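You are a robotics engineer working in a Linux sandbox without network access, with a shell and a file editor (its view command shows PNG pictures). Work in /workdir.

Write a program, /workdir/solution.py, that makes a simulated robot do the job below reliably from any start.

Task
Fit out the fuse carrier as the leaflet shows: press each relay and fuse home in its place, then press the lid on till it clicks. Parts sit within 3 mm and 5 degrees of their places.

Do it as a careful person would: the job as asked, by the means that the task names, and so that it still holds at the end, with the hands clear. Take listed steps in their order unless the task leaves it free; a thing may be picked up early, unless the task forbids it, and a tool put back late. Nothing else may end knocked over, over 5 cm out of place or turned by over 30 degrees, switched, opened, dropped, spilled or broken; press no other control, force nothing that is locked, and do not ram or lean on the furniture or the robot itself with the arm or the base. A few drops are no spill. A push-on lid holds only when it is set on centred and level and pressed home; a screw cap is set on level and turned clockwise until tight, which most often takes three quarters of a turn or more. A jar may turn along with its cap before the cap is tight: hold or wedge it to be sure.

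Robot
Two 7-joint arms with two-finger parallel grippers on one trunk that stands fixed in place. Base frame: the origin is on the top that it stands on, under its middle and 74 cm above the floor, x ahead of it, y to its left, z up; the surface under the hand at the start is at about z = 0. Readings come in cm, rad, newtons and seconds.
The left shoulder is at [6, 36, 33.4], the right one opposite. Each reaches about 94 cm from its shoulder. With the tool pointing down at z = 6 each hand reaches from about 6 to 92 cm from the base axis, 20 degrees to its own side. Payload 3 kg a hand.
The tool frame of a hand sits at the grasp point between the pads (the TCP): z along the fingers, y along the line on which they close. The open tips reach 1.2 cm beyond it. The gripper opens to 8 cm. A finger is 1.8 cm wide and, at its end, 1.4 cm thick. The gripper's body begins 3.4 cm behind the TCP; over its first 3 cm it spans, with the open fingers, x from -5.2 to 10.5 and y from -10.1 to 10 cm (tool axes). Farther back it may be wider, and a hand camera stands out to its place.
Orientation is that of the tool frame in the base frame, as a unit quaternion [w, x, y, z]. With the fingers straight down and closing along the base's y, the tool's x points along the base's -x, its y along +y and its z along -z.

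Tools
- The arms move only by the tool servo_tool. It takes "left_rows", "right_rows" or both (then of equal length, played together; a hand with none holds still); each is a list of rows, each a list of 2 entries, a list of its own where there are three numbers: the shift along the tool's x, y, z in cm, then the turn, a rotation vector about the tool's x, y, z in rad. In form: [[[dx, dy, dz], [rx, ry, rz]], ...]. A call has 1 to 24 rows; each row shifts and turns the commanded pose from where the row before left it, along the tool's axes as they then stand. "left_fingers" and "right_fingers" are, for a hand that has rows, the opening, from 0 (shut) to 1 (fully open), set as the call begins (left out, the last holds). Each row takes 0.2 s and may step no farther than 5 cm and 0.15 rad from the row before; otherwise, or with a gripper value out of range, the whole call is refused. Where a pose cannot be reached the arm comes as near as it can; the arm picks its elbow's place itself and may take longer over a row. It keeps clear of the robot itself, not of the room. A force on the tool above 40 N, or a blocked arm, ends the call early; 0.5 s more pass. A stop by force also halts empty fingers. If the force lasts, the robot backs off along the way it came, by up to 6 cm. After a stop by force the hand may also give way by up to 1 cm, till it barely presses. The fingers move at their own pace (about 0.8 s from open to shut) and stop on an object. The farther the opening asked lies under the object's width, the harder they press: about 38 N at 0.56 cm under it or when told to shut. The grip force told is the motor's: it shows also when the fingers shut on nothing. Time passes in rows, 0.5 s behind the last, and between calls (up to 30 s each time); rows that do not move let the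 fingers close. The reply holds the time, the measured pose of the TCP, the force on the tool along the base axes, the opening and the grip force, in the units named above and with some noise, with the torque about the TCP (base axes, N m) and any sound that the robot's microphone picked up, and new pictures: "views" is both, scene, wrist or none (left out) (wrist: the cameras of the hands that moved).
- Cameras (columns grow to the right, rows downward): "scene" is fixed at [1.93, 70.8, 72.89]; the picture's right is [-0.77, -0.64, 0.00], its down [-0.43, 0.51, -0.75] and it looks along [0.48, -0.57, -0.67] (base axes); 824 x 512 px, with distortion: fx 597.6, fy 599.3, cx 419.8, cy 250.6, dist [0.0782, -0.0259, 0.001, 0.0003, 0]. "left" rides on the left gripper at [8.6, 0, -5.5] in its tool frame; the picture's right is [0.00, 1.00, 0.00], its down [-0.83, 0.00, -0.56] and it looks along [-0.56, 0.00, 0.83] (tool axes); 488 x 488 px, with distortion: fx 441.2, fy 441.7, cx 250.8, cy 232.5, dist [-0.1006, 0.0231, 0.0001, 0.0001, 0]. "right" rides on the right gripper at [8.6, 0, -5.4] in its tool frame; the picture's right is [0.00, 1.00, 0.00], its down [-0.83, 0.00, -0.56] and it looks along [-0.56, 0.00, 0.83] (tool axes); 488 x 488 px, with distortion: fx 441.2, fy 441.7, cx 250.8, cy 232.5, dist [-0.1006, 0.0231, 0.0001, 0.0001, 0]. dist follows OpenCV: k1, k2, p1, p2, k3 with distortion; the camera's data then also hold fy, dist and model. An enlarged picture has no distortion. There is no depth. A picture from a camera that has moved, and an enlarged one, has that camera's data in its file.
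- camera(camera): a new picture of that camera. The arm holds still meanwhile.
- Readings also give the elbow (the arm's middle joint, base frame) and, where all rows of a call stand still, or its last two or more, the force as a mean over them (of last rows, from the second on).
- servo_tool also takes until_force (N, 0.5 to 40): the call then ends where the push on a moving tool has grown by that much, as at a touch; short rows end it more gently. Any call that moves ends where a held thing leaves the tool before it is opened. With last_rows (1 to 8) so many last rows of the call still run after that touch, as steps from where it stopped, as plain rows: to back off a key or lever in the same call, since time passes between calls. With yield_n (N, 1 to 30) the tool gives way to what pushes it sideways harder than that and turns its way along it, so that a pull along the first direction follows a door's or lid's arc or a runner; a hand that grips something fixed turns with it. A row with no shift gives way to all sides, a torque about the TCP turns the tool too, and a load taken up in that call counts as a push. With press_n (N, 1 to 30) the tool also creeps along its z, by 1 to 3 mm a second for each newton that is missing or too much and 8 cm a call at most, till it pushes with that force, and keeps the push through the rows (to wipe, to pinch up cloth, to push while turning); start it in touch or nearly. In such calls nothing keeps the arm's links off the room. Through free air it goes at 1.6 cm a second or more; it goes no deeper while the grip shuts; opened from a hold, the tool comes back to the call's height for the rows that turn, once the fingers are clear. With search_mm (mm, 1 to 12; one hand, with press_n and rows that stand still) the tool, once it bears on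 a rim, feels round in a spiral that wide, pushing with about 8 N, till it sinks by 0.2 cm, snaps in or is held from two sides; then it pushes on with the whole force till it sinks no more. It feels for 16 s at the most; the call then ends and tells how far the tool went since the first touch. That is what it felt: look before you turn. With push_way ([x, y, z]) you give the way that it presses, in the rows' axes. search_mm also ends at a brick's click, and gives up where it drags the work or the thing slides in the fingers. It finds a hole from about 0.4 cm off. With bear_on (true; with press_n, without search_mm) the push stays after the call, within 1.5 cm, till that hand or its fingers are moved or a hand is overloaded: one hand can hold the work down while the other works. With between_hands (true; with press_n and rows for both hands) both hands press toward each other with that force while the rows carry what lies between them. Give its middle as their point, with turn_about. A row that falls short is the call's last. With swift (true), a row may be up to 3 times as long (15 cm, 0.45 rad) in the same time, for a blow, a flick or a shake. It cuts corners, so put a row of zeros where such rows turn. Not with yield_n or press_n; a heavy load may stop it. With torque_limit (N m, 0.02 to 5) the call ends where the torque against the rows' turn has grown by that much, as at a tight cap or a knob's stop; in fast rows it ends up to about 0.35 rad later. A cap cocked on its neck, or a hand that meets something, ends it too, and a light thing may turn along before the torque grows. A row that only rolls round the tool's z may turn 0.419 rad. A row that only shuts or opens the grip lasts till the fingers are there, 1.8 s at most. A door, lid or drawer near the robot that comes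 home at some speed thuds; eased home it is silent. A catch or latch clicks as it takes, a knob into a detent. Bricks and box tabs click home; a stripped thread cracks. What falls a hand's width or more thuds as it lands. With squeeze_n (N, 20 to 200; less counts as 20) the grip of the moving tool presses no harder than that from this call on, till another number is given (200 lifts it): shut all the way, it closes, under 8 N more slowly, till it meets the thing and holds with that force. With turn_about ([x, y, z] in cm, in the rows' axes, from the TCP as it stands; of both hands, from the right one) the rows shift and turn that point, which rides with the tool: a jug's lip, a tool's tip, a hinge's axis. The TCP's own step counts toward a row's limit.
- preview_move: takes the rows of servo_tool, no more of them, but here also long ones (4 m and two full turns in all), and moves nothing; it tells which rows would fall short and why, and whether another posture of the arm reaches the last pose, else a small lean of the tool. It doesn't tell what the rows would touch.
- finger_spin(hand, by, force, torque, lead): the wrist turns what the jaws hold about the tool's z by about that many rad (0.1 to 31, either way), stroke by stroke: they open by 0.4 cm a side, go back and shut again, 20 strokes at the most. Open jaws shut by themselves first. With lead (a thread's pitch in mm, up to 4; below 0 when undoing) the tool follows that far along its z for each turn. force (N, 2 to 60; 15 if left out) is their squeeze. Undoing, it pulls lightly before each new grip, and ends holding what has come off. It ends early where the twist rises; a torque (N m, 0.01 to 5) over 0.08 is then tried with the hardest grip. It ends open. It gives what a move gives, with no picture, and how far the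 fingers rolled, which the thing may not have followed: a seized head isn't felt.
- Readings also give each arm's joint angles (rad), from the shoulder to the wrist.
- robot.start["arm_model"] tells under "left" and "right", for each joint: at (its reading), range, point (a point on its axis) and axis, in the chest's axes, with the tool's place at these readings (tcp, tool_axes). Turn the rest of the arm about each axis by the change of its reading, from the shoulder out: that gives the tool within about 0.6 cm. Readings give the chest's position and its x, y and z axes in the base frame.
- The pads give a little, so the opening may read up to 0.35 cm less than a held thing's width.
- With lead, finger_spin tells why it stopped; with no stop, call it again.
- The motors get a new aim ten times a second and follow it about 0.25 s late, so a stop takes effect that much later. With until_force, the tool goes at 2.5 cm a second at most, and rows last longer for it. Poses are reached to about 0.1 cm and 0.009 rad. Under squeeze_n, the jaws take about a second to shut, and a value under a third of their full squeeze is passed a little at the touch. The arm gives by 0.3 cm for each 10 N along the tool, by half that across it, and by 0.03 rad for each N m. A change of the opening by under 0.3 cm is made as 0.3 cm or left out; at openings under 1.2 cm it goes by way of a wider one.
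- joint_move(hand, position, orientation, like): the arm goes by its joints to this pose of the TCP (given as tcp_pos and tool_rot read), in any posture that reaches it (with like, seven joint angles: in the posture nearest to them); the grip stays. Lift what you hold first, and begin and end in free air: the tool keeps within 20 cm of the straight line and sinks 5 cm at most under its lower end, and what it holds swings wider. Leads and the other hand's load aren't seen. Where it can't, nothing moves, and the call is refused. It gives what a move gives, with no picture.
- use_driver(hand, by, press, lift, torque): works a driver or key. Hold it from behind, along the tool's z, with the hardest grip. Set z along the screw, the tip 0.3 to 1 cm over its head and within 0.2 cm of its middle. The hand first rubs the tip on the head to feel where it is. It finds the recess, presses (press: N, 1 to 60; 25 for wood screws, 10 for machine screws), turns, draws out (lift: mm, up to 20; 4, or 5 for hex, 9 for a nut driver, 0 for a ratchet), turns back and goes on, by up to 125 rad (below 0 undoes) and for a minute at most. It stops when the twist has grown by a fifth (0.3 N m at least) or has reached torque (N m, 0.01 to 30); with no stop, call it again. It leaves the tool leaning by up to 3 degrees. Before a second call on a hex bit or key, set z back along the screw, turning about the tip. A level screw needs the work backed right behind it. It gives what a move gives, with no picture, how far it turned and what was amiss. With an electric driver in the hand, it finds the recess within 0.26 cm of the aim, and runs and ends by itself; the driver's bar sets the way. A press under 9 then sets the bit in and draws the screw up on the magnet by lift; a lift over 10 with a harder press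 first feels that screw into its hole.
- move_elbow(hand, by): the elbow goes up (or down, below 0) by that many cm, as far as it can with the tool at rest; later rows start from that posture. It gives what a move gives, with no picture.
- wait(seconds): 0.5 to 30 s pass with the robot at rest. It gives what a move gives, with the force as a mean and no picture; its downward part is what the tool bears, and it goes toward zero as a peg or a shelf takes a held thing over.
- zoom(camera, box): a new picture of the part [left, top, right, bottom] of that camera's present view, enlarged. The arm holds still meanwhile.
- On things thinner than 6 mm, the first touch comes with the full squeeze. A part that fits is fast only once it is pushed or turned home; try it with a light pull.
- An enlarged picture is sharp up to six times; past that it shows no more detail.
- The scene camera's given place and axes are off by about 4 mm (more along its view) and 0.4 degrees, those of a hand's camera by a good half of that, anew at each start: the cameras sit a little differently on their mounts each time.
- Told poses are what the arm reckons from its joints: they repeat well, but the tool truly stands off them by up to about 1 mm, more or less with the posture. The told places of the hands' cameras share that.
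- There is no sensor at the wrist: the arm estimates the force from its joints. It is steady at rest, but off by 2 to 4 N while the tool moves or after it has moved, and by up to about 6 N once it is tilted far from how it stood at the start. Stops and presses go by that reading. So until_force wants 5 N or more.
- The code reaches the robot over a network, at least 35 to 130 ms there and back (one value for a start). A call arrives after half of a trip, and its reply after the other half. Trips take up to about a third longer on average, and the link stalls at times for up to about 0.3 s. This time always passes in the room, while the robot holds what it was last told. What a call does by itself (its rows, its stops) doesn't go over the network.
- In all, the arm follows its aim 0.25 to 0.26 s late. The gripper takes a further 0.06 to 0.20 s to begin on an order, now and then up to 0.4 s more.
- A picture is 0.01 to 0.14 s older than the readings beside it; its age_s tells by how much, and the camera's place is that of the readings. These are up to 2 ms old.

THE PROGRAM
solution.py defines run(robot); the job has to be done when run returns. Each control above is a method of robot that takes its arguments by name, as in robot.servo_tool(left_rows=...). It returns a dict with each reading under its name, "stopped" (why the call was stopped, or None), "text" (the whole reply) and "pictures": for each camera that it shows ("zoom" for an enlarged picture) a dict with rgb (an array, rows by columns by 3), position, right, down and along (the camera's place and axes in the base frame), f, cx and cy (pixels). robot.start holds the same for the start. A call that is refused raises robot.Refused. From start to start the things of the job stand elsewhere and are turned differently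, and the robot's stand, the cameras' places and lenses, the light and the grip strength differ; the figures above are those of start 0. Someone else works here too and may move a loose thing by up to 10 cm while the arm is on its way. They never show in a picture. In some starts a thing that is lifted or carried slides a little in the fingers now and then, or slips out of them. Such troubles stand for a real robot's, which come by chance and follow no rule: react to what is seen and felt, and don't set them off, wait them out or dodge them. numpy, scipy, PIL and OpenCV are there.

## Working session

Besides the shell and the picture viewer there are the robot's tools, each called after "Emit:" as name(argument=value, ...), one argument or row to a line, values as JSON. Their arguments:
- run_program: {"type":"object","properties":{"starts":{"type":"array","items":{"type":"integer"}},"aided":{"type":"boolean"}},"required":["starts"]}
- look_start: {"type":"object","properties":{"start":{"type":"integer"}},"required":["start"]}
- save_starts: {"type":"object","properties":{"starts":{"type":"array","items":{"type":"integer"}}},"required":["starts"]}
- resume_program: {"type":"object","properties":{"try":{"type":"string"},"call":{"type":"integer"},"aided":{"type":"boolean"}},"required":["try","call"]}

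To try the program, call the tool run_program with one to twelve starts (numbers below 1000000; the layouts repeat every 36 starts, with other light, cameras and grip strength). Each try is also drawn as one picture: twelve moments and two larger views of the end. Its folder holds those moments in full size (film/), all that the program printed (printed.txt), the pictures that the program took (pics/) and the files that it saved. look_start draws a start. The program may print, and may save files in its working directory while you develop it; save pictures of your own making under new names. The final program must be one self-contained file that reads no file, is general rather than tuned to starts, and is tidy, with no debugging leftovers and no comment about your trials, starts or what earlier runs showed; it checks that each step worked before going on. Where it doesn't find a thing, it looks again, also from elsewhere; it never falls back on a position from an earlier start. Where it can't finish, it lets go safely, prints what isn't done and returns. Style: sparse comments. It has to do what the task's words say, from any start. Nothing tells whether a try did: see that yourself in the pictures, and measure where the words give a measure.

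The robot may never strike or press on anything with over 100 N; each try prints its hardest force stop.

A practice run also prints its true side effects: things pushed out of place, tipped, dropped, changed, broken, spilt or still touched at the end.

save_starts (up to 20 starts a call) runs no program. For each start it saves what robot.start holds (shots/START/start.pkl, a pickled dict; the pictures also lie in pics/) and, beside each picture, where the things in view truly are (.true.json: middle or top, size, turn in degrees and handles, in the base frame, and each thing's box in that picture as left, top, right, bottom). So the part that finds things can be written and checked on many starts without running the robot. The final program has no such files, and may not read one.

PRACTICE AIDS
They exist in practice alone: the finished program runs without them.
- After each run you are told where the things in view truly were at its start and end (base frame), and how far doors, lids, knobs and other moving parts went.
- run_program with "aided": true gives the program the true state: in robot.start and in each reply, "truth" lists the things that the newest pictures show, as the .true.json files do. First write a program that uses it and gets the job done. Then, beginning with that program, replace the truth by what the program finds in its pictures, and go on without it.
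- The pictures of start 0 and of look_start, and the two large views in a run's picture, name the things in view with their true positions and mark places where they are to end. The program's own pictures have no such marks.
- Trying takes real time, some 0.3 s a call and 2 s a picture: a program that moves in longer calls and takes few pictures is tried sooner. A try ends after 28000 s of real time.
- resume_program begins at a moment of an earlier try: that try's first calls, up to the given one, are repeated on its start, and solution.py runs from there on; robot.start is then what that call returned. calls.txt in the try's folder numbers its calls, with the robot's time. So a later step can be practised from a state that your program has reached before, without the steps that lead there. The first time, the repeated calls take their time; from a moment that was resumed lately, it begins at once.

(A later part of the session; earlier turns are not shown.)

```bash
cd /workdir && cat src/e_parts.py
```

```text
# ---------------------------------------------------------------- the parts

def blade(material, root, across, width, length, tip, taper):
    outline = [(-width, 0), (-width, taper - length), (-tip, -length), (tip, -length), (width, taper - length), (width, 0)]
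    return material, [np.array([*root, z]) + across * s / 2 for s, z in outline], 0.04


class Part:
    """A relay or fuse. Its frame lies under its body, z up, and is the socket's frame once it is seated."""

    def __init__(self, kind, colour, label, seat):
        self.kind, self.colour, self.name = kind, colour, f'{colour} {label} {kind}'
        self.seat = shift(*seat)
        self.pose, self.view, self.leads, self.seated = None, None, [], False
        if kind == 'relay':
            self.half, self.height, self.pins = np.array([1.4, 1.4]), 2.6, 1.1
            boxes = [(colour, (-1.39, -1.39, 0.26), (1.39, 1.39, 2.6), 0.12),
                     ('black', (-1.4, -1.4, 0), (1.4, 1.4, 0.26), 0.05)]
            blades = [blade('brass', root, across, 0.64, 1.11, 0.36, 0.24)
                      for root, across in (((0.84, 0), Y), ((-0.84, 0), X), ((0, 0.84), X), ((0, -0.84), X))]
            self.turns = [turn(Z, a) for a in (0, 90, 180, 270)]
            self.rests = [turn(Y, 90) @ T for T in self.turns] + [BASE, turn(Y, 180)]
        else:
            self.half, self.height, self.pins = np.array([0.45, 1.46]), 2.16, 1.24
            boxes = [(colour, (-0.385, -1.415, 0), (0.385, 1.415, 1.88), 0.14),
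                     (colour, (-0.45, -1.46, 1.83), (0.45, 1.46, 2.165), 0.08)]
            blades = [blade('silver', (0, y), Y, 0.82, 1.24, 0.54, 0.26) for y in (-0.83, 0.83)]
            self.turns = [BASE, turn(Z, 180)]
            self.rests = [turn(Y, 90), turn(X, 90), BASE, turn(Y, 180)]
        self.attitudes = np.array([(turn(Z, yaw) @ rest)[:3, :3] for rest in self.rests for yaw in range(0, 360, 15)])
        self.shape = Shape(boxes, blades)
        self.middle = np.array([0, 0, (boxes[0][1][2] + self.height) / 2])
        self.corners = np.array([(x * self.half[0], y * self.half[1], z) for x in (-1, 1) for y in (-1, 1) for z in (0, self.height)]
                                + [point for _, outline, _ in blades for point in outline[2:4]])
        self.grips = seat_grips(self)
        self.skin = np.r_[self.corners, self.shape.edges[0][::3], self.shape.faces[0][::2]]

    def solids(self, T):
        return [block(T, (*-self.half, 0), (*self.half, self.height)),
                block(T, self.corners[8:].min(0) - 0.1, self.corners[8:].max(0) * [1, 1, 0] + 0.1)]

    def blobs(self, view):
        """Pixel centres of patches with this part's colour and about its size, the largest first."""
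        mask = view.likeness(self.colour) > 0.5
        if self.colour == 'grey':
            mask &= np.abs(view.rgb.max(2) / view.brightness() - 1.13) < 0.33
        scale = view.scale(view.at_height(view.size / 2, 1.5))
        size = max(3, int(scale * (0.9 if self.colour in ('grey', 'yellow') else 0.35)))
        mask = cv2.morphologyEx(mask.astype(np.uint8), cv2.MORPH_CLOSE, np.ones((1 + 2 * int(scale * 0.1),) * 2))
        mask = cv2.morphologyEx(mask, cv2.MORPH_OPEN, cv2.getStructuringElement(cv2.MORPH_ELLIPSE, (size | 1,) * 2))
        _, _, stats, centres = cv2.connectedComponentsWithStats(mask)
        areas = [stat[4] / view.scale(view.at_height(centre, 1.5)) ** 2 for stat, centre in zip(stats[1:], centres[1:])]
        return [centres[1 + i] for i in np.argsort(areas)[::-1] if 1.2 < areas[i] < 24]

    def floors(self, view, pixel, supports):
        """The heights on which a part around that pixel may be lying, the highest first."""
        around = np.array([(x, y, 0) for x in (-0.7, 0.7) for y in (-0.7, 0.7)])
        heights = sorted({0.0, *(top_of(solid) for solid in supports)}, reverse=True)
        return [z for z in heights if z in terrain(view.at_height(pixel, z + self.half[0]) + around, supports)] or [0.0]

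    def spots(self, view, supports):
        """Points where this part may be, the likeliest first."""
        found = []
        for pixel in self.blobs(view)[:6]:
            floor = self.floors(view, pixel, supports)[0]
            point = view.at_height(pixel, floor + self.half[0])
            if view.shows(point[None])[0]:
                found.append((self.laid(view, self.attitudes, pixel, floor)[1].max(), point))
        return [point for score, point in sorted(found, key=lambda f: -f[0]) if score > 0.5]

    def locate(self, view, pixel, supports):
        """The pose of the loose part around that pixel, and how well it explains the picture."""
        fits = []
        for floor in self.floors(view, pixel, supports):
            seeds = distinct(*self.laid(view, self.attitudes, pixel, floor), 6, 35)
            fits += [self.settle([view], T, self.lying(T)) for T in self.rummage(view, seeds, floor, 0.0)]
        best, rating = max(fits, key=lambda fit: fit[1])
        room = self.room(best, supports)
        if room > 1.5:
            return best, rating
        leaning = [self.settle([view], T, self.leaning(T, supports)) for T in self.rummage(view, [best] + seeds, floor, 0.27)]
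        bar = rating + np.interp(room, (-0.3, 0.1), (-0.1, 0.15))
        leaning = [fit for fit in leaning if fit[1] > bar and abs(self.room(fit[0], supports)) < 0.5]
        return max(leaning, key=lambda fit: fit[1], default=(best, rating))

    def laid(self, view, R, pixels, floor):
        """Poses with those rotations that lie on the floor behind those pixels, and their scores."""
        poses = np.tile(BASE, (len(R), 1, 1))
        poses[:, :3, :3], pixels = R, np.broadcast_to(pixels, (len(R), 2))
        poses[:, :3, 3] = view.at_height(pixels, floor - (R[:, 2] @ (self.corners - self.middle).T).min(1)) - R @ self.middle
        return poses, self.shape.score(view, poses)[0]

    def rummage(self, view, seeds, floor, tilt):
        """The best few poses that a random search finds from the seeds."""
        rng, found = np.random.default_rng(0), []
        for T in seeds:
            for sigma in (1.0, 0.7, 0.4):
                jitter = rng.normal(0, sigma, (50, 5)) * (np.arange(50) > 0)[:, None]
                R = Rotation.from_rotvec(jitter[:, :3] * [tilt, tilt, 0.15]).as_matrix() @ T[:3, :3]
                pixels = view.project(apply(T, self.middle)) + jitter[:, 3:] * 0.28 * view.scale(T[:3, 3])
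                poses, scores = self.laid(view, R, pixels, floor)
                T = poses[scores.argmax()]
            found.append((T, scores.max()))
        return distinct(*map(np.array, zip(*found)), 3, 10)

    def room(self, T, solids):
        points = apply(T, self.skin)
        return min((distance(points, solid).min() for solid in solids), default=9.0)

    def levelled(self, T):
        """The pose T turned onto the nearest face and set on the bench."""
        up = T[:3, np.abs(T[2, :3]).argmax()]
        T = pose(apply(T, self.middle), cv2.Rodrigues(np.cross(up * np.sign(up[2]), Z))[0] @ T[:3, :3]) @ pose(-self.middle)
        return shift(z=-apply(T, self.corners)[:, 2].min()) @ T

    def lying(self, T):
        """A prior for a part that lies flat at the height of T."""
        up, floor = T[2, :3], apply(T, self.corners)[:, 2].min()
        return lambda P: np.r_[(P[2, :3] - up) / 0.02, (apply(P, self.corners)[:, 2].min() - floor) / 0.1]

    def leaning(self, T, supports):
        """A prior for a part that is turned about as T is and touches the bench and a support."""
        about_there, floor = near(T, 3.0, 14), apply(T, self.corners)[:, 2].min()
        close = [solid for solid in supports if self.room(T, [solid]) < 2]
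        return lambda P: np.r_[about_there(P), (apply(P, self.corners)[:, 2].min() - floor) / 0.15, self.room(P, close) / 0.3]

    def squared(self, grasp):
        """The pose in the tool frame that the part takes between the pads when it is gripped about so."""
        across = grasp[:3, np.abs(grasp[1, :2]).argmax()]
        grasp = pose(grasp[:3, 3], cv2.Rodrigues(np.cross(across * np.sign(across[1]), Y))[0] @ grasp[:3, :3])
        return shift(y=-apply(grasp, self.middle)[1]) @ grasp

    def in_hand(self, view, tool, grasp):
        """The pose in the tool frame of the part that was last held so and may have slid, and its rating."""
        steps = np.array(list(itertools.product(np.linspace(-0.9, 0.9, 7), np.linspace(-0.9, 0.9, 7), np.linspace(-32, 32, 9))))
        guesses = np.array([shift(x, 0, z) @ turn(Y, angle) @ grasp for x, z, angle in steps])
        scores = self.shape.score(view, tool @ guesses)[0] - np.abs(steps) @ [0.3, 0.3, 0.01]
        fits = []
        for guess, bonus in ((grasp, 0.05), (guesses[scores.argmax()], 0.0)):
            held = near(tool, (0.4, 0.06, 0.4), (1.2, 7, 1.2))
            T, rating = self.settle([view], tool @ guess, lambda P: held(P @ inv(guess)), (0.3, 0.25, 0.18, 0.12, 0.08, 0.06))
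            fits.append((rating + bonus, inv(tool) @ T))
        return max(fits, key=lambda fit: fit[0])[::-1]

    def stripe(self, view, poses):
        """For each way round that a relay could be, how much its white stripe speaks for it."""
        line = np.linspace((-1.05, -0.9, self.height), (-1.05, 0.9, self.height), 9)
        points = np.array([apply(T, line) for T in poses])
        if self.kind != 'relay' or unit(view.eye - points[0, 0]) @ poses[0, :3, 2] < 0.3 or view.shows(points).mean(1).min() < 0.5:
            return 0.0
        white = np.median(view.sample(view.rgb.min(2), view.project(points)), axis=1)
        return 12 * np.clip(white / np.median(white) - 1.06, 0, 0.2)

    def settle(self, views, T, prior, reaches=(0.5, 0.35, 0.25, 0.18, 0.12, 0.08), turning=True):
        """Refines the pose T, trying each way round that the part could be, and rates it from 0 to about 1."""
        T, _ = self.shape.fit(views, T, prior, reaches[:2])
        poses = np.array([T @ way for way in self.turns])
        votes = sum(self.shape.score(view, poses)[0] + self.stripe(view, poses) for view in views)
        way = self.turns[votes.argmax()] if turning and self.kind == 'relay' else BASE
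        T, support = self.shape.fit(views, T @ way, lambda P: prior(P @ inv(way)), reaches[2:])
        score, area = np.mean([self.shape.score(view, T[None]) for view in views], 0)[:, 0]
        return T, score / (area + 4 * self.half[0] + 3) + 0.8 * support


def top_of(solid):
    T, half, radius = solid
    return round(inv(T)[2, 3] + half[2] + radius, 1)


def terrain(points, supports):
    """The height of the bench or of the level support at each point."""
    heights = np.zeros(len(points))
    for solid in supports:
        over = distance(points * [1, 1, 0] + Z * inv(solid[0])[2, 3], solid) <= 0
        heights[over] = np.maximum(heights[over], top_of(solid))
    return heights


def distinct(poses, scores, count, degrees):
    """The best few poses whose z axes differ by more than that angle."""
    chosen, scores = [], scores.copy()
    while len(chosen) < count and np.isfinite(scores).any():
        chosen.append(poses[scores.argmax()])
        scores[poses[:, :3, 2] @ chosen[-1][:3, 2] > np.cos(np.radians(degrees))] = -np.inf
    return chosen


def make_parts():
    relays = [('yellow', 'FUEL', 0.0), ('green', 'FAN', 4.6), ('grey', 'HORN', -4.6)]
    fuses = [('blue', '60 A', 0.0), ('red', '50 A', 4.6), ('orange', '40 A', -4.6)]
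    return ([Part('relay', colour, label, (2.4, y)) for colour, label, y in relays]
            + [Part('fuse', colour, label, (-2.8, y)) for colour, label, y in fuses])
```

```bash
cd /workdir && cat src/f_fixed.py src/g_grips.py src/c_rig.py
```

```text
# ---------------------------------------------------------------- carrier, lid and leaflet

class Lettering:
    """White words on a dark top: (ink centre x, ink centre y, box centre y, length, ink area) each."""

    def __init__(self, words, letter, half):
        self.words, self.letter, self.half = np.array(words), letter, half

    @staticmethod
    def rectified(view, T, half, pitch, blur=0.0):
        a, b = (np.arange(-round(h / pitch), round(h / pitch) + 1) * pitch for h in half)
        points = apply(T, np.stack(np.meshgrid(a, b, [0], indexing='ij'), -1)[:, :, 0])
        key = 'ink', round(blur * view.scale(T[:3, 3]), 1)
        if key not in view.maps:
            view.maps[key] = cv2.GaussianBlur(view.rgb.min(2), (0, 0), max(key[1], 0.1))
        return view.sample(view.maps[key], view.project(points)), points, a, b

    def template(self, pitch):
        a, b = (np.arange(-round(h / pitch), round(h / pitch) + 1) * pitch for h in self.half)
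        return sum(np.outer(ramp(np.abs(a - x) - self.letter / 2, pitch, -pitch), ramp(np.abs(b - y) - length / 2, pitch, -pitch))
                   for x, _, y, length, _ in self.words).astype(np.float32)

    def match(self, view, T, reach, pitch, yaws):
        """The best correlation of the words within reach of T, and the pose that gives it."""
        best, template = (-1.0, T), self.template(pitch)
        for yaw in yaws:
            turned = T @ turn(Z, yaw)
            image, points, _, _ = self.rectified(view, turned, np.add(self.half, reach), pitch, 0.5 * pitch)
            valid = view.shows(points + 0.1 * Z)
            if valid.sum() < 50:
                continue
            image = np.where(valid, image, np.percentile(image[valid], 25)) + 6 * (np.indices(valid.shape).sum(0) % 2)
            fit = cv2.matchTemplate(image.astype(np.float32), template, cv2.TM_CCOEFF_NORMED)
            offset = (np.array(np.unravel_index(fit.argmax(), fit.shape)) - np.array(fit.shape) // 2) * pitch
            if fit.max() > best[0]:
                best = fit.max(), turned @ shift(*offset)
        return best

    def search(self, views, z):
        """The pose of a level top at height z that shows in one of the views, or None."""
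        found = [(*self.match(view, pose(view.at_height(view.size / 2, z)), 26, 0.25, range(0, 360, 6)), view) for view in views]
        for fit, T, view in sorted(found, key=lambda f: -f[0])[:3]:
            T = self.match(view, T, 0.6, 0.1, np.arange(-4, 4.1))[1]
            T, count = self.read(view, T, near(T, (1, 1, 0.05), (0.1, 0.1, 5)))
            if fit > 0.45 and count >= 5:
                return T
        return None

    def read(self, view, T, prior):
        """Refines the pose T from the ink centres of the words in full view; also tells how many these are."""
        count = 0
        for _ in range(4):
            model, seen = [], []
            for x, y, middle, length, area in self.words:
                half = self.letter / 2 + 0.3, length / 2 + 0.16
                image, points, a, b = self.rectified(view, T @ shift(x, middle), half, 0.03)
                if not view.shows(points[::4, ::8] + 0.1 * Z).all():
                    continue
                dark, bright = np.percentile(image, (15, 95))
                ink = ramp(image, dark + 0.15 * (bright - dark), bright)
                if bright > 1.35 * dark and 0.6 < ink.sum() * 0.03 ** 2 / area < 1.7 and ink[[0, -1]].mean() < 0.12:
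                    model.append((x, y, 0))
                    seen.append(view.project(apply(T, (x + ink.sum(1) @ a / ink.sum(), middle + ink.sum(0) @ b / ink.sum(), 0))))
            count = len(model)
            if not count:
                break
            sigma = 0.012 * view.scale(T[:3, 3]) + 0.05
            fit = least_squares(lambda d: np.r_[(view.project(apply(nudged(T, d), model)) - seen).ravel() / sigma, prior(nudged(T, d))],
                                np.zeros(6), loss='soft_l1', f_scale=2.0, x_scale=[1, 1, 1, 0.1, 0.1, 0.1])
            T = nudged(T, fit.x)
        return T, count


CARRIER_TOP = 4.4
CARRIER_WORDS = Lettering([(-4.07, -4.53, -4.56, 1.55, 0.47), (-4.07, 0.10, 0.04, 1.55, 0.5), (-4.07, 4.695, 4.64, 1.55, 0.5),
                           (0.335, -4.605, -4.57, 2.02, 0.7), (0.335, 0.07, 0.02, 1.98, 0.63), (0.335, 4.607, 4.63, 1.5, 0.53)],
                          0.56, (5.0, 7.3))
LID_TOP, LID_HANDLE, LID_SKIRT = 4.4, 1.8, 1.3
LID_WORDS = Lettering([(s * 3.23, s * y, s * middle, length, area) for s in (1, -1) for y, middle, length, area in
                       ((-3.05, -3.07, 3.0, 1.25), (-0.3, -0.33, 1.96, 0.82), (2.68, 2.75, 3.58, 1.39))], 0.68, (5.0, 7.3))
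LEAFLET_LEAN = turn(Y, 29.5)


def carrier_solids(T):
    """The carrier, whose frame is the middle of its top, with its plate and bolts."""
    return ([block(T, (-5.15, -7.53, -4.4), (5.15, 7.53, 0)), block(T, (-5.6, -7.85, -4.4), (5.6, 7.85, -1.3)),
             block(T, (-6.75, -10.4, -5), (6.75, 10.4, -3.8))]
            + [block(T @ shift(x, y), (-0.3, -0.3, -5), (0.3, 0.3, -3.5), 0.25) for x in (-5.72, 5.72) for y in (-9.38, 9.38)])


def rack_solids(T):
    """The two racks, which are fixed to the bench on either side of the carrier."""
    return [block(T @ shift(-3.8, 23.5), (-2.6, -9.55, -5), (2.6, 9.55, -2.7)),
            block(T @ shift(-6.7, -23.5), (-1.8, -8.95, -5), (1.8, 8.95, -2.6))]


def lid_solids(T):
    """The lid, whose frame is the middle of its top, and its handle."""
    return [block(T, (-5.5, -7.9, -LID_TOP), (5.5, 7.9, 0)), block(T, (-0.6, -2.9, 0), (0.6, 2.9, LID_HANDLE))]


def leaflet_solids(T):
    """The leaflet, whose frame is the middle of its front edge: front sheet, foot and back."""
    return [block(T @ LEAFLET_LEAN, (0.1, -21, 0), (2.5, 21, 30.5), 0.3), block(T, (0, -21, 0), (19.3, 21, 0.1), 0.2),
            block(T, (14, -21, 0), (19.3, 21, 26.5))]


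def find_leaflet(views):
    """The pose of the leaflet, from the paper inside and the bench outside the edges of its front sheet, or None."""
    def rate(guesses, inset):
        along, up = np.linspace(-19, 19, 20), np.linspace(2, 16, 8)
        rim = [np.r_[np.c_[0 * along, along, 0 * along + d], np.c_[0 * up, 0 * up + 21 - d, up], np.c_[0 * up, 0 * up + d - 21, up]]
               for d in (inset, -inset)]
        points = apply(LEAFLET_LEAN, np.concatenate(rim)) @ about('z', guesses[:, 2]).swapaxes(1, 2) + guesses[:, None] * [1, 1, 0]
        total = 0
        for view in views:
            pixels = view.project(points)
            paper = view.sample(view.likeness('paper') - 0.7 * view.likeness('wood'), pixels).reshape(len(guesses), 2, -1)
            total += ((paper[:, 0] - paper[:, 1]) * view.inside(pixels).reshape(paper.shape).all(1)).sum(1)
        return total

    best = np.array([45.0, 0, 0])
    for span, steps, inset in (((21, 40, 0.75), (22, 21, 21), 1.6), ((2, 6, 0.08), (9, 17, 9), 0.7), ((0.6, 1.2, 0.03), (9, 9, 9), 0.3)):
        guesses = best + np.array(list(itertools.product(*(np.linspace(-s, s, n) for s, n in zip(span, steps)))))
        scores = rate(guesses, inset)
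        best = guesses[scores > scores.max() - 0.3].mean(0) if inset < 1 else guesses[scores.argmax()]
    return flat(*best[:2], np.degrees(best[2])) if scores.max() > 20 else None


# ---------------------------------------------------------------- grips

PAD = np.array([(x, 0, z) for x in np.linspace(-0.8, 0.8, 9) for z in np.linspace(-0.45, 1.15, 9)])
Grip = collections.namedtuple('Grip', 'cost pose width opening')


def pad_area(part, grips, axis):
    """For tool poses in the part's frame, the smaller of the areas on which the two pads meet its body."""
    areas = []
    for side in (-1, 1):
        off = np.abs(moved(grips, PAD + side * part.half[axis] * Y) - Z * part.height / 2)
        areas.append((ramp(off[..., 1 - axis] - part.half[1 - axis], 0.05, -0.15)
                      * ramp(off[..., 2] - part.height / 2, 0.05, -0.15)).sum(1) * 0.04)
    return np.minimum(*areas)


def pick_grips(part):
    """Ways to take the loose part: costs, tool poses in its frame, widths and openings, as arrays."""
    T, found = part.pose, []
    heights = apply(T, part.corners)[:, 2]
    levels = np.arange(heights.min() + 0.2, heights.max() - 0.3, 0.33)
    angles = np.array(list(itertools.product((-20, -15, -10, -5, 0, 10, 20, 30, 40, 50), (0, -8, 8, -17, 17), (0, -12, 12))))
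    turns = np.array([turn(Y, pitch) @ turn(X, lean) @ turn(Z, skew) @ shift(z=-0.8) for pitch, lean, skew in angles])
    for axis, side in itertools.product(np.flatnonzero(np.abs(T[2, :2]) < 0.7), (1, -1)):
        close, width = side * BASE[axis, :3], 2 * part.half[axis]
        down = min((s * way for way in (BASE[1 - axis, :3], Z) for s in (1, -1)), key=lambda way: T[2, :3] @ way)
        square = pose(part.middle, np.c_[np.cross(close, down), close, down])
        for along, level in itertools.product((0, -0.35, 0.35, -0.7, 0.7, -1.05, 1.05), levels):
            poses = square @ shift(along) @ turns
            lowest = moved(T @ poses, hand_balls(width + 1)[:64, :3])[..., 2].min(1)
            poses[:, :3, 3] += (level - lowest)[:, None] * T[2, :3]
            area = pad_area(part, poses, axis)
            cost = (1.2 / (area + 0.01) + np.abs(angles) @ [0.012, 0.07, 0.06] + 0.2 * abs(along)
                    + 0.4 * (level < 0.3) + 3 * np.maximum(poses[:, :3, 2] @ T[2, :3] + 0.75, 0))
            found += [(cost[area > 0.3] + extra, poses[area > 0.3], np.tile((width, width + spare), ((area > 0.3).sum(), 1)))
                      for spare, extra in ((1.6, 0), (1.0, 0.4), (0.6, 1.2))]
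    return [np.concatenate(column) for column in zip(*found)]


def seat_grips(part):
    """Ways to hold the part from above for pressing it in, the best first."""
    grips = []
    for yaw, height, pitch, along in itertools.product((0, 90, 180, 270), (-0.4, -0.1, 0.2), (0, -12, 12, -24, 24), (0, -0.4, 0.4)):
        axis = int(yaw % 180 == 0)
        T = hand_down((0, 0, part.height + height - 0.8), yaw, pitch) @ shift(along, 0, -0.8)
        cost = 2.5 / (pad_area(part, T[None], axis)[0] + 0.01) + 0.06 * abs(pitch) + abs(along)
        grips += [Grip(cost + extra, T, 2 * part.half[axis], 2 * part.half[axis] + spare) for spare, extra in ((1.3, 0), (0.8, 0.3))]
    return sorted(grips, key=lambda grip: grip.cost)


def hands_apart(giver, giver_gap, takers, taker_gap):
    """The least gap between the giving hand and each taking hand that comes in along its own axis."""
    poses = np.asarray(takers)[:, None] @ np.array([shift(z=-d) for d in (0, 0.8, 1.6, 3)])
    balls, solids = hand_balls(taker_gap), hand_solids(giver, giver_gap)
    return hand_clearance(poses, balls, solids).min(1)

# ---------------------------------------------------------------- the robot

TABLE = block(BASE, (-200, -200, -50), (200, 200, 0))
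WALL = block(BASE, (67, -200, 0), (200, 200, 200))
POST = [block(BASE, (0, 0, 0), (0, 0, 5), 4.8),
        block(BASE, (-8, -2.4, 9.0), (7.1, 2.4, 10.8)),
        block(shift(-0.3, 0, 10) @ turn(Y, -6.6), (-2.2, -1.5, 0), (2.2, 1.5, 90))]
STILL = [[0.0, 0.0, 0.0], [0.0, 0.0, 0.0]]
FULL_GAP = 8.0


def reading_pose(state, hand):
    w, x, y, z = state[hand + '_tool_rot']
    return pose(state[hand + '_tcp_pos'], Rotation.from_quat([x, y, z, w]).as_matrix())


def steps_between(A, B, step, angle=0.14):
    """Poses along the straight way from A to B, B being the last."""
    D = inv(A) @ B
    d = np.r_[D[:3, 3], rotvec(D)]
    n = max(1, int(np.ceil(max(np.linalg.norm(d[:3]) / step, np.linalg.norm(d[3:]) / angle))))
    return [nudged(A, d * (i + 1) / n) for i in range(n)]


class Rig:
    """The two arms: readings, straight moves, and joint moves that keep clear of all known things."""

    def __init__(self, robot):
        self.robot = robot
        self.state = dict(robot.start)
        self.chain = {hand: Chain(robot.start, hand) for hand in HANDS}
        self.load = {hand: np.zeros((0, 4)) for hand in HANDS}
        self.things = {}
        self.clutter = 28.0
        self.lens = robot.start['pictures']
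        self.camera = {hand: inv(self.tool(hand)) @ camera_pose(self.lens[hand]) for hand in HANDS}
        self.mount = {hand: BASE for hand in HANDS}
        self.tints = {hand: [] for hand in HANDS}
        self.fixtures = [TABLE, WALL] + POST
        for chain in self.chain.values():
            foot = pose(chain.shoulder * [1, 1, 0])
            self.fixtures += [block(foot, 0 * Z, 30 * Z, 7.5), block(foot, 0 * Z, 6 * Z, 9), block(foot, (-16, -9.5, 0), (1, 9.5, 1.6)),
                              block(foot, (-14, -7.5, 0), (0, 7.5, 13)), block(pose(chain.shoulder), 0 * Z, 0 * Z, 11)]

    def call(self, name, **arguments):
        try:
            reply = getattr(self.robot, name)(**arguments)
        except self.robot.Refused as refusal:
            raise Setback(f'{name} was refused: {refusal}')
        self.state.update(reply)
        trace(self, name, arguments, reply)  #DBG
        return reply

    def tool(self, hand):
        return reading_pose(self.state, hand)

    def joints(self, hand):
        return np.array(self.state[hand + '_joint angles'], float)

    def gap(self, hand):
        return self.state[hand + '_finger_gap']

    def force(self, hand):
        return np.array(self.state[hand + '_force'], float)

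    def hand(self, hand):
        return np.r_[hand_balls(self.gap(hand)), self.load[hand]]

    def scenery(self, skip=()):
        return self.fixtures + [solid for name, solids in self.things.items() if name not in skip for solid in solids]

    def arm_solids(self, hand, q):
        centres, radii = self.chain[hand].balls(q, np.zeros((0, 4)))
        return (hand_solids(self.chain[hand].tool(q)[0], self.gap(hand))
                + [block(pose(centre), 0 * Z, 0 * Z, radius) for centre, radius in zip(centres[0], radii)])

    def solids(self, hand, skip=()):
        return self.scenery(skip) + self.arm_solids(OTHER[hand], self.joints(OTHER[hand]))

    def look(self, hand, point=None, half=3.3, skip=()):
        """A view from the hand's camera: all it sees, or half cm to each side of the point."""
        lens = self.lens[hand]
        size = len(lens['rgb'])
        centre, reach = np.full(2, size / 2), size / 2
        if point is not None:
            local = apply(inv(self.tool(hand) @ self.camera[hand]), point)
            ray = local[:2] / max(local[2], 1)
            reach = np.clip(lens['f'] * half / max(local[2], 1), size / 12, size / 2)
            centre = np.clip(ray * (1 + lens['dist'][0] * min(ray @ ray, 1)) * lens['f'] + [lens['cx'], lens['cy']], reach, size - reach)
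        picture = self.call('zoom', camera=hand, box=[int(v) for v in (*(centre - reach), *(centre + reach))])['pictures']['zoom']
        tint = white_balance(picture['rgb']) if point is None and len(self.tints[hand]) < 4 else None
        self.tints[hand] += [] if tint is None else [tint]
        view = View(picture, self.mount[hand], np.mean(self.tints[hand] or [1.0], 0))
        solids = hand_solids(self.tool(hand), self.gap(hand))[:4] + self.solids(hand, skip)[1:]
        view.screens = [solid for solid in solids if view.covers(solid)]
        seen(self, hand, picture, view)  #DBG
        return view

    def rows(self, hand, goal, step):
        poses = [self.tool(hand)]
        poses += steps_between(poses[0], goal, step)
        return [[D[:3, 3].tolist(), rotvec(D).tolist()] for D in (inv(a) @ b for a, b in zip(poses, poses[1:]))]

    def can_reach(self, hand, goal):
        return 'fall short' not in self.call('preview_move', **{hand + '_rows': self.rows(hand, goal, 1.5)[:24]})['text']

    def line(self, hand, goal, step=3.5, gap=None, **options):
        """Straight move of the tool; returns why it stopped early, or None."""
        rows = self.rows(hand, goal, step)
        if gap is not None:
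            options[hand + '_fingers'] = gap / FULL_GAP
        for first in range(0, len(rows), 24):
            stopped = self.call('servo_tool', **{hand + '_rows': rows[first:first + 24]}, **options)['stopped']
            if stopped:
                return stopped
        return None

    def glide(self, hand, goal, **options):
        """A straight move that has to arrive."""
        stopped = self.line(hand, goal, **options)
        miss, angle = gap_between(self.tool(hand), goal)
        if stopped or miss > 0.6 or angle > 4:
            raise Setback(f'the {hand} hand fell short by {miss:.1f} cm ({stopped})')

    def fingers(self, hand, gap, **options):
        self.call('servo_tool', **{hand + '_rows': [STILL], hand + '_fingers': gap / FULL_GAP}, **options)
        return self.gap(hand)

    def creep(self, hand, goal):
        """A slow move to the goal that also takes up what the joints' friction leaves over."""
        self.glide(hand, goal, step=1.5)
        for _ in range(2):
            self.call('wait', seconds=0.5)
            miss = inv(self.tool(hand)) @ goal
            if np.linalg.norm(miss[:3, 3]) < 0.07:
                break
            self.line(hand, nudged(self.tool(hand), 0.5 * np.r_[miss[:3, 3], rotvec(miss)]))

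    def press(self, hand, newtons, rows, **options):
        """Pushes straight down; returns the reply's text."""
        down = (-self.tool(hand)[2, :3]).tolist()
        return self.call('servo_tool', **{hand + '_rows': [STILL] * rows}, press_n=newtons, push_way=down, **options)['text']

    def options(self, hand, goal, onward=(), solids=None, balls=None, count=8):
        """Clear postures for the goal, best first, from which the tool can go on through further poses."""
        chain = self.chain[hand]
        solids = self.solids(hand) if solids is None else solids
        balls = self.hand(hand) if balls is None else balls
        large = balls[balls[:, 3] > 4]
        q = chain.postures(goal)
        cost = chain.strain(q) + 0.12 * np.abs(q - self.joints(hand)).max(1)
        for _ in range(count):
            if not np.isfinite(cost).any():
                return
            best, least = q[cost.argmin()], cost.min()
            cost[np.abs(q - best).max(1) < 0.5] = np.inf
            track = chain.follow(onward, best) if len(onward) else best[None]
            if (track is not None and clearance(*chain.balls(best, balls), solids)[0] > 0.7
                    and clearance(*chain.balls(track, large), solids).min() > 0.7):
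                yield best, max(least, chain.strain(track).max())

    def route(self, hand, end):
        """Postures through which joint moves lead clear of everything to the end posture, or None."""
        chain, solids, balls = self.chain[hand], self.solids(hand), self.hand(hand)
        start = self.joints(hand)

        def gaps(q):
            centres, radii = chain.balls(q, balls)
            return np.c_[clearance(centres, radii, solids), (centres[..., 2] - radii).min(1) - self.clutter]

        def is_clear(a, b):
            along = gaps(np.linspace(a, b, 3 + int(np.abs(b - a).max() / 0.04)))
            return (along.min(0) > np.minimum(np.minimum(along[0], along[-1]) - 0.3, 2.0)).all()

        if is_clear(start, end):
            return [end]
        nodes = []
        for q in (start, end):
            T = chain.tool(q)[0]
            for way in (Z, -T[:3, 2], unit((30, 0, 45) - T[:3, 3])):
                for length in (6, 14, 26):
                    track = chain.follow(steps_between(T, pose(way * length) @ T, 4), q)
                    nodes += [] if track is None else [track[-1]]
        for q1, q2, q7 in itertools.product((-0.7, 0.1, 0.9), (-0.9, -0.4), (start[6], end[6])):
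            nodes.append([q1, q2, 0, 1.6 - q2 * 1.2, 0, 1.3, q7])
        rng = np.random.default_rng(0)
        scattered = start + rng.random((30, 7)) * (end - start) + rng.normal(0, 0.3, (30, 7)) - [0, 0.35, 0, 0, 0, 0, 0]
        nodes = np.clip(np.r_[nodes, scattered], chain.low + 0.1, chain.high - 0.1)
        nodes = np.r_[[start, end], nodes[gaps(nodes).min(1) > 2.5]]
        length = np.abs(nodes[:, None] - nodes).max(2) + 0.5
        length[0, 1], checked = np.inf, set()
        for _ in range(120):
            before = dijkstra(length, indices=0, return_predecessors=True)[1]
            if before[1] < 0:
                break
            way = [1]
            while way[0]:
                way.insert(0, before[way[0]])
            for edge in zip(way, way[1:]):
                if edge not in checked and not is_clear(*nodes[list(edge)]):
                    length[edge] = np.inf
                    break
                checked.add(edge)
            else:
                return list(nodes[way[1:]])
        return None

    def swing(self, hand, q):
        """A joint move, split where the tool would stray too far for a single one."""
        start = self.joints(hand)
        poses = self.chain[hand].tool(np.linspace(start, q, 13))
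        p = poses[:, :3, 3]
        if (np.linalg.norm(p - np.linspace(p[0], p[-1], 13), axis=1).max() > 15
                or p[:, 2].min() < min(p[0, 2], p[-1, 2]) - 3.5):
            self.swing(hand, (start + q) / 2)
            return self.swing(hand, q)
        x, y, z, w = Rotation.from_matrix(poses[-1, :3, :3]).as_quat().tolist()
        reply = self.call('joint_move', hand=hand, position=p[-1].tolist(), orientation=[w, x, y, z], like=q.tolist())
        if reply['stopped'] or gap_between(self.tool(hand), poses[-1])[0] > 1.5:
            raise Setback(f'the {hand} arm did not arrive ({reply["stopped"]})')

    def travel(self, hand, goal, onward=(), skip=(), like=None):
        """Brings the tool to the goal by a clear way, in the given posture or the best one."""
        why = 'no clear way'
        for q, _ in self.options(hand, goal, onward, self.solids(hand, skip)) if like is None else [(like, 0)]:
            try:
                way = self.route(hand, q)
                for via in way or ():
                    self.swing(hand, via)
                if way:
                    return
            except Setback as setback:
                why = setback
                if self.state['stopped']:
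                    break
        raise Setback(f'the {hand} arm could not travel: {why}')
```

```bash
cd /workdir && cat src/h_scout.py src/i_plan.py
```

```text
# ---------------------------------------------------------------- finding things

SURVEY = [(37, 6), (19, 20), (34, 39)]
SEARCH = [(30, 0), (42, 22), (42, -22), (16, 16), (16, -16), (26, 44), (26, -44), (46, 44), (46, -44),
          (3, 15), (3, -15), (12, 56), (12, -56), (58, 30), (58, -30), (36, 64), (36, -64)]
FOUND = 0.42


def parking(hand):
    return hand_down((30, SIDE[hand] * 66, 42), SIDE[hand] * 50)


class Scout(Rig):
    """Finds the things on the bench and keeps track of them."""

    def __init__(self, robot):
        super().__init__(robot)
        self.parts = make_parts()
        self.carrier = self.lid = self.holder = self.held = self.grasp = None
        self.sights = []

    def supports(self):
        return self.things['carrier'] + self.things['racks'] + self.things.get('lid', [])[:1]

    def note_carrier(self, T):
        self.carrier = T
        self.things.update(carrier=carrier_solids(T), racks=rack_solids(T))

    def note_lid(self, T):
        self.lid = T
        self.things['lid'] = [] if T is None else lid_solids(T)

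    def note(self, part, T, leads=()):
        part.pose, part.leads = T, list(leads) if T is None else [apply(T, part.middle)]
        rough = [block(pose(lead), (-2.2, -2.2, -1.5), (2.2, 2.2, part.half[0])) for lead in part.leads[:1]]
        self.things[part.name] = rough if T is None else part.solids(T)

    def park(self, hand):
        if gap_between(self.tool(hand), parking(hand))[0] > 3:
            self.travel(hand, parking(hand))

    def aimed(self, hand, point, away, yaw, pitch):
        """The tool pose from which the camera has the point a little above the middle of its picture."""
        T = hand_down((0, 0, 0), yaw, pitch)
        return pose(point - apply(T @ self.camera[hand], (0, -0.08 * away, away))) @ T

    def watch(self, point, away):
        """Brings a camera to where it sees the point, from another side than lately; returns its hand."""
        around = point + np.array([(x, y, 0) for x in (-1.3, 0, 1.3) for y in (-1.3, 0, 1.3)])
        screens = [solid for solid in self.scenery()[1:] if distance(point, solid) > 0]
        choices = []
        for hand, yaw, pitch in itertools.product(HANDS, range(0, 360, 30), (8, 25)):
            goal = self.aimed(hand, point, away, yaw, pitch)
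            eye = apply(goal, self.camera[hand][:3, 3])
            cost = (6 * hidden(around, eye, screens).mean() + 0.02 * pitch + 0.02 * np.linalg.norm(goal[:3, 3] - self.tool(hand)[:3, 3])
                    + 3 * sum(np.linalg.norm(eye - old) < 0.4 * away for old in self.sights))
            for _, strain in itertools.islice(self.options(hand, goal, solids=self.scenery(), count=2), 1):
                choices.append((cost + strain, hand, goal, eye))
        for _, hand, goal, eye in sorted(choices, key=lambda choice: choice[0])[:3]:
            try:
                self.park(OTHER[hand])
                self.travel(hand, goal)
                self.sights.append(eye)
                return hand
            except Setback as setback:
                print(setback)
        return None

    def survey(self):
        """Calibrates both cameras and finds the carrier, the leaflet, the lid and about where the parts are."""
        views = []
        for hand in HANDS:
            self.line(hand, shift(z=max(40 - self.tool(hand)[2, 3], 0.1)) @ self.tool(hand), gap=6.4)
        for hand in HANDS:
            self.park(OTHER[hand])
            for x, y in SURVEY:
                self.travel(hand, self.aimed(hand, np.array([x, SIDE[hand] * y, 0]), 48, 0, 30))
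                if self.mount[hand] is BASE:
                    self.mount[hand] = pose(find_mount(self.look(hand), self.tool(hand), self.gap(hand)))
                    self.fingers(hand, 0)
                views.append(self.look(hand))
        carrier, leaflet = CARRIER_WORDS.search(views, CARRIER_TOP), find_leaflet(views)
        for x, y in SEARCH:
            if carrier is not None and leaflet is not None:
                break
            hand = self.watch(np.array([x, y, 0.0]), 52)
            views += [self.look(hand)] if hand else []
            carrier = CARRIER_WORDS.search(views[-1:], CARRIER_TOP) if carrier is None else carrier
            leaflet = find_leaflet(views) if leaflet is None else leaflet
        if carrier is None:
            raise Setback('the carrier was not found')
        self.note_carrier(carrier)
        self.things['leaflet'] = [] if leaflet is None else leaflet_solids(leaflet)
        self.note_lid(LID_WORDS.search(views, LID_TOP))
        self.clutter = 5.0
        for view in views:
            view.screens += self.things['leaflet']
            for part in self.parts:
                self.glimpse(part, view)

    def glimpse(self, part, view):
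        """Updates about where the part may be; returns the spots that this view offers."""
        screens, view.screens = view.screens, [s for s in view.screens if not any(s is own for own in self.things.get(part.name, ()))]
        spots = part.spots(view, self.supports())
        if part.pose is None or not any(np.linalg.norm(spot - part.leads[0]) < 2 for spot in spots):
            unseen = [lead for lead in part.leads if not view.shows(lead + np.r_[np.eye(3), -np.eye(3)[:2]], 8).all()]
            if part.pose is None or not unseen:
                self.note(part, None, spots[:2] + unseen + spots[2:])
        view.screens = screens
        return spots

    def examine(self, hand, part, spots):
        """Looks closely at the spots till the part is at one of them."""
        for spot in spots[:3]:
            view = self.look(hand, spot, 3.6, skip=[part.name])
            for pixel in sorted(part.blobs(view), key=lambda p: np.linalg.norm(p - view.project(spot)))[:1]:
                T, rating = part.locate(view, pixel, self.supports())
                report('examine', self, part, view, T, rating)  #DBG
                if rating > FOUND:
                    self.note(part, T)
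                    part.view = view
                    return True
            if part.pose is None:
                self.note(part, None, [lead for lead in part.leads if np.linalg.norm(lead - spot) > 2])
        return False

    def check_lid(self, view):
        """Follows the lid, should it have been moved."""
        view.screens = [s for s in view.screens if not any(s is own for own in self.things['lid'])]
        known = self.lid is not None
        if known and LID_WORDS.match(view, self.lid, 0.7, 0.15, (-2, 0, 2))[0] > 0.55:
            return
        found = LID_WORDS.search([view], LID_TOP)
        if found is not None or (known and view.shows(apply(self.lid, LID_WORDS.words[:, :3] * [1, 1, 0] + 0.1 * Z), 15).all()):
            self.note_lid(found)

    def find(self, part):
        """Measures where the part and its neighbours lie now."""
        self.sights, places = [], [(np.array([x, y, 1.0]), 44) for x, y in SEARCH * 2]
        last = part.leads[0] if part.leads else self.carrier[:3, 3]
        places.sort(key=lambda place: np.linalg.norm(place[0] - last))
        places = [(last, 40)] + places[::2] + places[1::2]
        for tries in range(len(places) + 4):
            point, away = (part.leads[0], 28) if part.leads and tries % 3 < 2 else places.pop(0) if places else (last, 28)
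            hand = self.watch(point, away)
            if hand is None:
                continue
            if self.gap(hand) > 1:
                self.fingers(hand, 0)
            view = self.look(hand)
            spots = {other: self.glimpse(other, view) for other in self.parts if not other.seated}
            self.check_lid(view)
            if self.examine(hand, part, spots.pop(part)):
                for other in spots:
                    self.examine(hand, other, [spot for spot in spots[other] if np.linalg.norm(spot - part.leads[0]) < 14])
                return
        raise Setback(f'the {part.name} was not found')


# ---------------------------------------------------------------- planning

Pick = collections.namedtuple('Pick', 'cost hand goal back width opening')
DETOUR = 3.0


def crowding(gap):
    """The cost of passing obstacles by that gap."""
    return np.interp(gap, (0.15, 0.3, 0.6, 1.2), (3.0, 1.5, 0.5, 0.0))


class Planner(Scout):
    """Chooses grips and places that keep both arms clear of everything."""

    def __init__(self, robot):
        super().__init__(robot)
        self.failures = []

    def strain(self, hand, start, end, gap, skip=()):
        """How awkward the best posture is for a straight move of the hand, or None if there is none."""
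        options = self.options(hand, start, steps_between(start, end, 3), self.scenery(skip), hand_balls(gap), count=4)
        return min((strain for _, strain in itertools.islice(options, 2)), default=None)

    def shyness(self, hand, goal):
        """A cost for poses like those that have failed."""
        gaps = [gap_between(goal, failed) for other, failed in self.failures if other == hand]
        return sum(2.0 for cm, degrees in gaps if cm < 2.5 and degrees < 14)

    def seating_cost(self, hand, part, grip, width):
        """The cost of pressing the part in with the tool at that pose in its frame, or None if that cannot be done."""
        goal = self.carrier @ part.seat @ grip
        way = np.array([shift(z=z) @ goal for z in (0, 1, 2.5, 4.5)])
        gap = hand_clearance(way, hand_balls(width + 0.3), self.scenery([part.name])).min()
        strain = self.strain(hand, way[-1], goal, width, [part.name]) if gap > 0.1 and grip[2, 2] < -0.8 else None
        return None if strain is None else strain + 0.3 * crowding(gap) + self.shyness(hand, goal)

    def takeover(self, giver, part, grip, width, known):
        """The best grip for the other hand on a part that the giver holds with its tool at that pose in the part's frame."""
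        apart = np.full(len(part.grips), -1.0)
        for opening in {taker.opening for taker in part.grips}:
            some = [i for i, taker in enumerate(part.grips) if taker.opening == opening]
            apart[some] = hands_apart(grip, width, [part.grips[i].pose for i in some], opening)
        costs = np.array([taker.cost for taker in part.grips]) + 1.5 * crowding(apart + 0.3)
        best = None
        for i in [i for i in np.argsort(costs) if apart[i] > 0.25][:40]:
            if best and costs[i] > best.cost:
                break
            taker, key = part.grips[i], (giver, i)
            if key not in known:
                known[key] = self.seating_cost(OTHER[giver], part, taker.pose, taker.width)
            if known[key] is not None and (not best or costs[i] + known[key] < best.cost):
                best = taker._replace(cost=costs[i] + known[key])
        return best

    def clear_picks(self, part):
        """Yields grips on the loose part that the hand can come down to, the best first."""
        costs, grips, sizes = pick_grips(part)
        body = hand_balls(3)[64:]
        looms = (grips[:, 2, :3] @ body[:, :3].T + body[:, 3]).max(1) + grips[:, 2, 3] - part.height
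        upright = (grips[:, 2, 2] < -0.9) & (grips[:, 2, 3] > 1.6)
        direct = (looms < 2.9) | upright
        costs = costs + DETOUR * ~direct
        order, heap = np.argsort(costs), []
        solids = [solid for solid in self.scenery([part.name])[1:] if distance(part.leads[0], solid) < 32]
        for batch in np.array_split(order, len(order) // 500 + 1):
            while heap and heap[0][0] < costs[batch[0]]:
                yield heapq.heappop(heap)[2:]
            for opening in np.unique(sizes[batch, 1]):
                balls, some = hand_balls(opening), batch[sizes[batch, 1] == opening]
                goals = part.pose @ grips[some]
                clear = ((hand_clearance(goals, balls, solids) > 0.15) & (hand_clearance(goals, balls[64:], [TABLE]) > 0.6)
                         & (hand_clearance(goals, balls[:64], part.solids(part.pose)) > 0.1))
                some, goals = some[clear], goals[clear]
                for j, ways in enumerate((-goals[:, :3, 2], np.tile(Z, (len(goals), 1))) if len(some) else ()):
                    paths = np.repeat(goals[:, None], 6, 1)
                    paths[..., :3, 3] += (ways / ways[:, 2:])[:, None] * np.array([0, 0.7, 1.5, 2.7, 4.5, 7])[:, None]
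                    gaps = hand_clearance(paths, balls, solids).min(1)
                    gaps[hand_clearance(paths[:, 1:4], balls[:64], part.solids(part.pose)).min(1) < 0.1] = 0
                    for i, path, gap in zip(some[gaps > 0.15], paths[gaps > 0.15], gaps[gaps > 0.15]):
                        cost = costs[i] + crowding(gap) + 0.05 * j
                        heapq.heappush(heap, (cost, (i, j), Pick(cost, None, path[0], path[-1], *sizes[i]), direct[i], upright[i]))
        while heap:
            yield heapq.heappop(heap)[2:]

    def plan_pick(self, part, hands=HANDS):
        """The best way to pick the part up, or None."""
        best, strains, known, checks = None, {}, {}, 0
        for pick, direct, upright in self.clear_picks(part):
            if len(strains) > 240 or (best and (pick.cost > best.cost - 0.4 or checks > 24)):
                break
            for hand in hands:
                key = hand, tuple(pick.goal[:3, :3].round(2).ravel()), tuple(pick.back[:2, 3].round() // 3)
                if key not in strains:
                    strains[key] = self.strain(hand, pick.back, pick.goal, pick.opening, [part.name])
                if strains[key] is None:
                    continue
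                cost = pick.cost + strains[key] + self.shyness(hand, pick.goal)
                if direct and not upright and (not best or cost < best.cost):
                    taker = self.takeover(hand, part, inv(part.pose) @ pick.goal, pick.width, known)
                    cost, checks = cost + (min(0.6 * taker.cost - 1, DETOUR) if taker else DETOUR), checks + 1
                if not best or cost < best.cost:
                    best = pick._replace(cost=cost, hand=hand)
        return best

    def plan_meeting(self, giver, part, taker):
        """A pose for the part in free air where both hands hold it at ease, and the giver's posture."""
        grip, side, best = inv(self.grasp), SIDE[giver], (np.inf, None, None)
        across = grip[:2, 2] if np.linalg.norm(grip[:2, 2]) > 0.3 else grip[:2, 0]
        facing = turn(Z, -90 * side - heading(across))
        low = [block(BASE, (-99, -99, 0), (99, 99, self.clutter + 1))]
        for tilt, (x, y, z), yaw in itertools.product((30, 15, 50, 75), ((27, 0, 19), (33, 0, 22), (24, -9, 21), (24, 9, 21), (30, 0, 32)), (-30, 0, -55)):
            T = flat(x, y, yaw * side, z) @ turn(X, tilt * side) @ facing
            goal, other = T @ grip, T @ taker.pose
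            for q, strain in itertools.islice(self.options(giver, goal, [goal @ shift(z=-3), goal @ shift(z=-7)], self.scenery() + low, count=3), 1):
                solids = self.scenery() + low + self.arm_solids(giver, q)
                for _, more in itertools.islice(self.options(OTHER[giver], other @ shift(z=-7), [other @ shift(z=-3), other], solids,
                                                             hand_balls(taker.opening), count=3), 1):
                    cost = strain + more + 0.03 * z + self.shyness(giver, goal)
                    best = min(best, (cost, T, q), key=lambda choice: choice[0])
        return best[1:]

    def plan_put_down(self, hand, part):
        """A tool pose that lays the held part on a free patch of the bench, from where it is easy to take."""
        rests = [rest @ way for rest in part.rests for way in part.turns]
        rest = min(rests, key=lambda T: (T @ inv(self.grasp))[2, 2] - 0.35 * (abs(T[2, 2]) < 0.5 and part.half @ np.abs(T[2, :2]) < 1.45))
        rest = shift(*-apply(rest, part.middle)[:2], 0.05 - apply(rest, part.corners)[:, 2].min()) @ rest
        laying = rest @ inv(self.grasp)
        laying[2, 3] += max(0.1 - hand_clearance(laying, hand_balls(self.gap(hand) + 1.5), [TABLE]), 0)
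        retake = hand_down((0, 0, 1.7), heading(rest[:3, 2]), -15)
        solids, here, choices = self.scenery([part.name])[1:], self.tool(hand)[:2, 3], []
        for x, y in itertools.product(range(16, 50, 4), range(-52, 53, 4)):
            if min(distance(np.array([x, y, 1.0]), solid) for solid in solids) > 5.5:
                spots = np.array([flat(x, y, yaw) for yaw in range(0, 360, 30)])
                gaps = np.minimum(hand_clearance(spots @ laying, hand_balls(5), solids), hand_clearance(spots @ retake, hand_balls(5), solids))
                choices += [(0.02 * np.linalg.norm(here - (x, y)) + 0.03 * abs(x - 34) - 0.2 * gap, spot) for spot, gap in zip(spots, gaps) if gap > 1.5]
        best = np.inf, None
        for cost, spot in sorted(choices, key=lambda choice: choice[0])[:150:2]:
            strain = self.strain(hand, shift(z=7) @ spot @ laying, spot @ laying, 5)
            if strain is not None and cost + strain < best[0]:
                again = [self.strain(other, shift(z=7) @ spot @ retake, spot @ retake, 5) for other in HANDS]
                cost += strain + min((s for s in again if s is not None), default=9) + self.shyness(hand, spot @ laying)
                best = min(best, (cost, spot @ laying), key=lambda choice: choice[0])
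        return best[1]

    def plan_drag(self, part):
        """The hand, its pose with shut fingers on the part, and the shift that frees the part; or None."""
        T, solids = part.pose, [solid for solid in self.scenery([part.name])[1:] if distance(part.leads[0], solid) < 40]
        up = min((s * way for way in np.eye(3) for s in (1, -1)), key=lambda way: -T[2, :3] @ way)
        thick = np.abs(up) @ [*part.half, part.height / 2]
        top = apply(T, part.middle + thick * up)
        yaw = heading(part.levelled(T)[:3, 2 if abs(up[2]) < 0.5 else 0])
        retakes = np.array([hand_down((*top[:2], 1.65), yaw + side, pitch) for side in (0, 180) for pitch in (-15, 0, 25)])
        room, moves = min(part.room(T, solids), 0.5) - 0.12, []
        for angle in range(0, 360, 15):
            way = turn(Z, angle)[:3, 0]
            for length in np.arange(0.5, 12.1, 0.5):
                if part.room(pose(way * length) @ T, solids) < room:
                    break
                gap = (hand_clearance(pose(way * length) @ retakes, hand_balls(4.5), solids) - [0, 0.1, 0.3, 0.1, 0.1, 0.3]).max()
                if length % 1.5 == 0 and length > 2 and gap > 0.4:
                    moves.append((0.2 * length + 2 * crowding(0.5 * gap) - 0.3 * min(part.room(pose(way) @ T, solids), 1), way * length))
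        angles = np.array(list(itertools.product(range(0, 360, 15), (0, -15, 15, 30, 45), (0, -15, 15))))
        poses = np.array([hand_down(top, yaw, pitch) @ turn(X, lean) @ shift(0.8 * np.sign(pitch), -1.2 * np.sign(lean), -1.21)
                          for yaw, pitch, lean in angles])
        choices = []
        for cost, move in sorted(moves, key=lambda move: move[0])[:12]:
            path = np.array([shift(z=7), shift(z=3), pose(0.5 * move), BASE, pose(move + (thick * 2 - top[2]) * Z), pose(move + 7 * Z)])
            gaps = hand_clearance(path[:, None] @ poses, hand_balls(0), solids).min(0)
            gaps = np.minimum(gaps, hand_clearance(path[4] @ poses, hand_balls(0)[64:], [TABLE]))
            choices += [(cost + crowding(gap) + np.abs(angle[1:]) @ [0.03, 0.1], goal, move)
                        for gap, angle, goal in zip(gaps, angles, poses) if gap > 0.2]
        best = np.inf, None
        for cost, goal, move in sorted(choices, key=lambda choice: choice[0])[:200]:
            for hand in HANDS if cost < best[0] - 0.3 else ():
                onward = steps_between(shift(z=7) @ goal, goal, 3) + steps_between(goal, pose(move) @ goal, 3)
                for _, strain in itertools.islice(self.options(hand, shift(z=7) @ goal, onward, solids, hand_balls(0), count=4), 1):
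                    best = min(best, (cost + strain + self.shyness(hand, goal), (hand, goal, move)), key=lambda choice: choice[0])
        return best[1]
```

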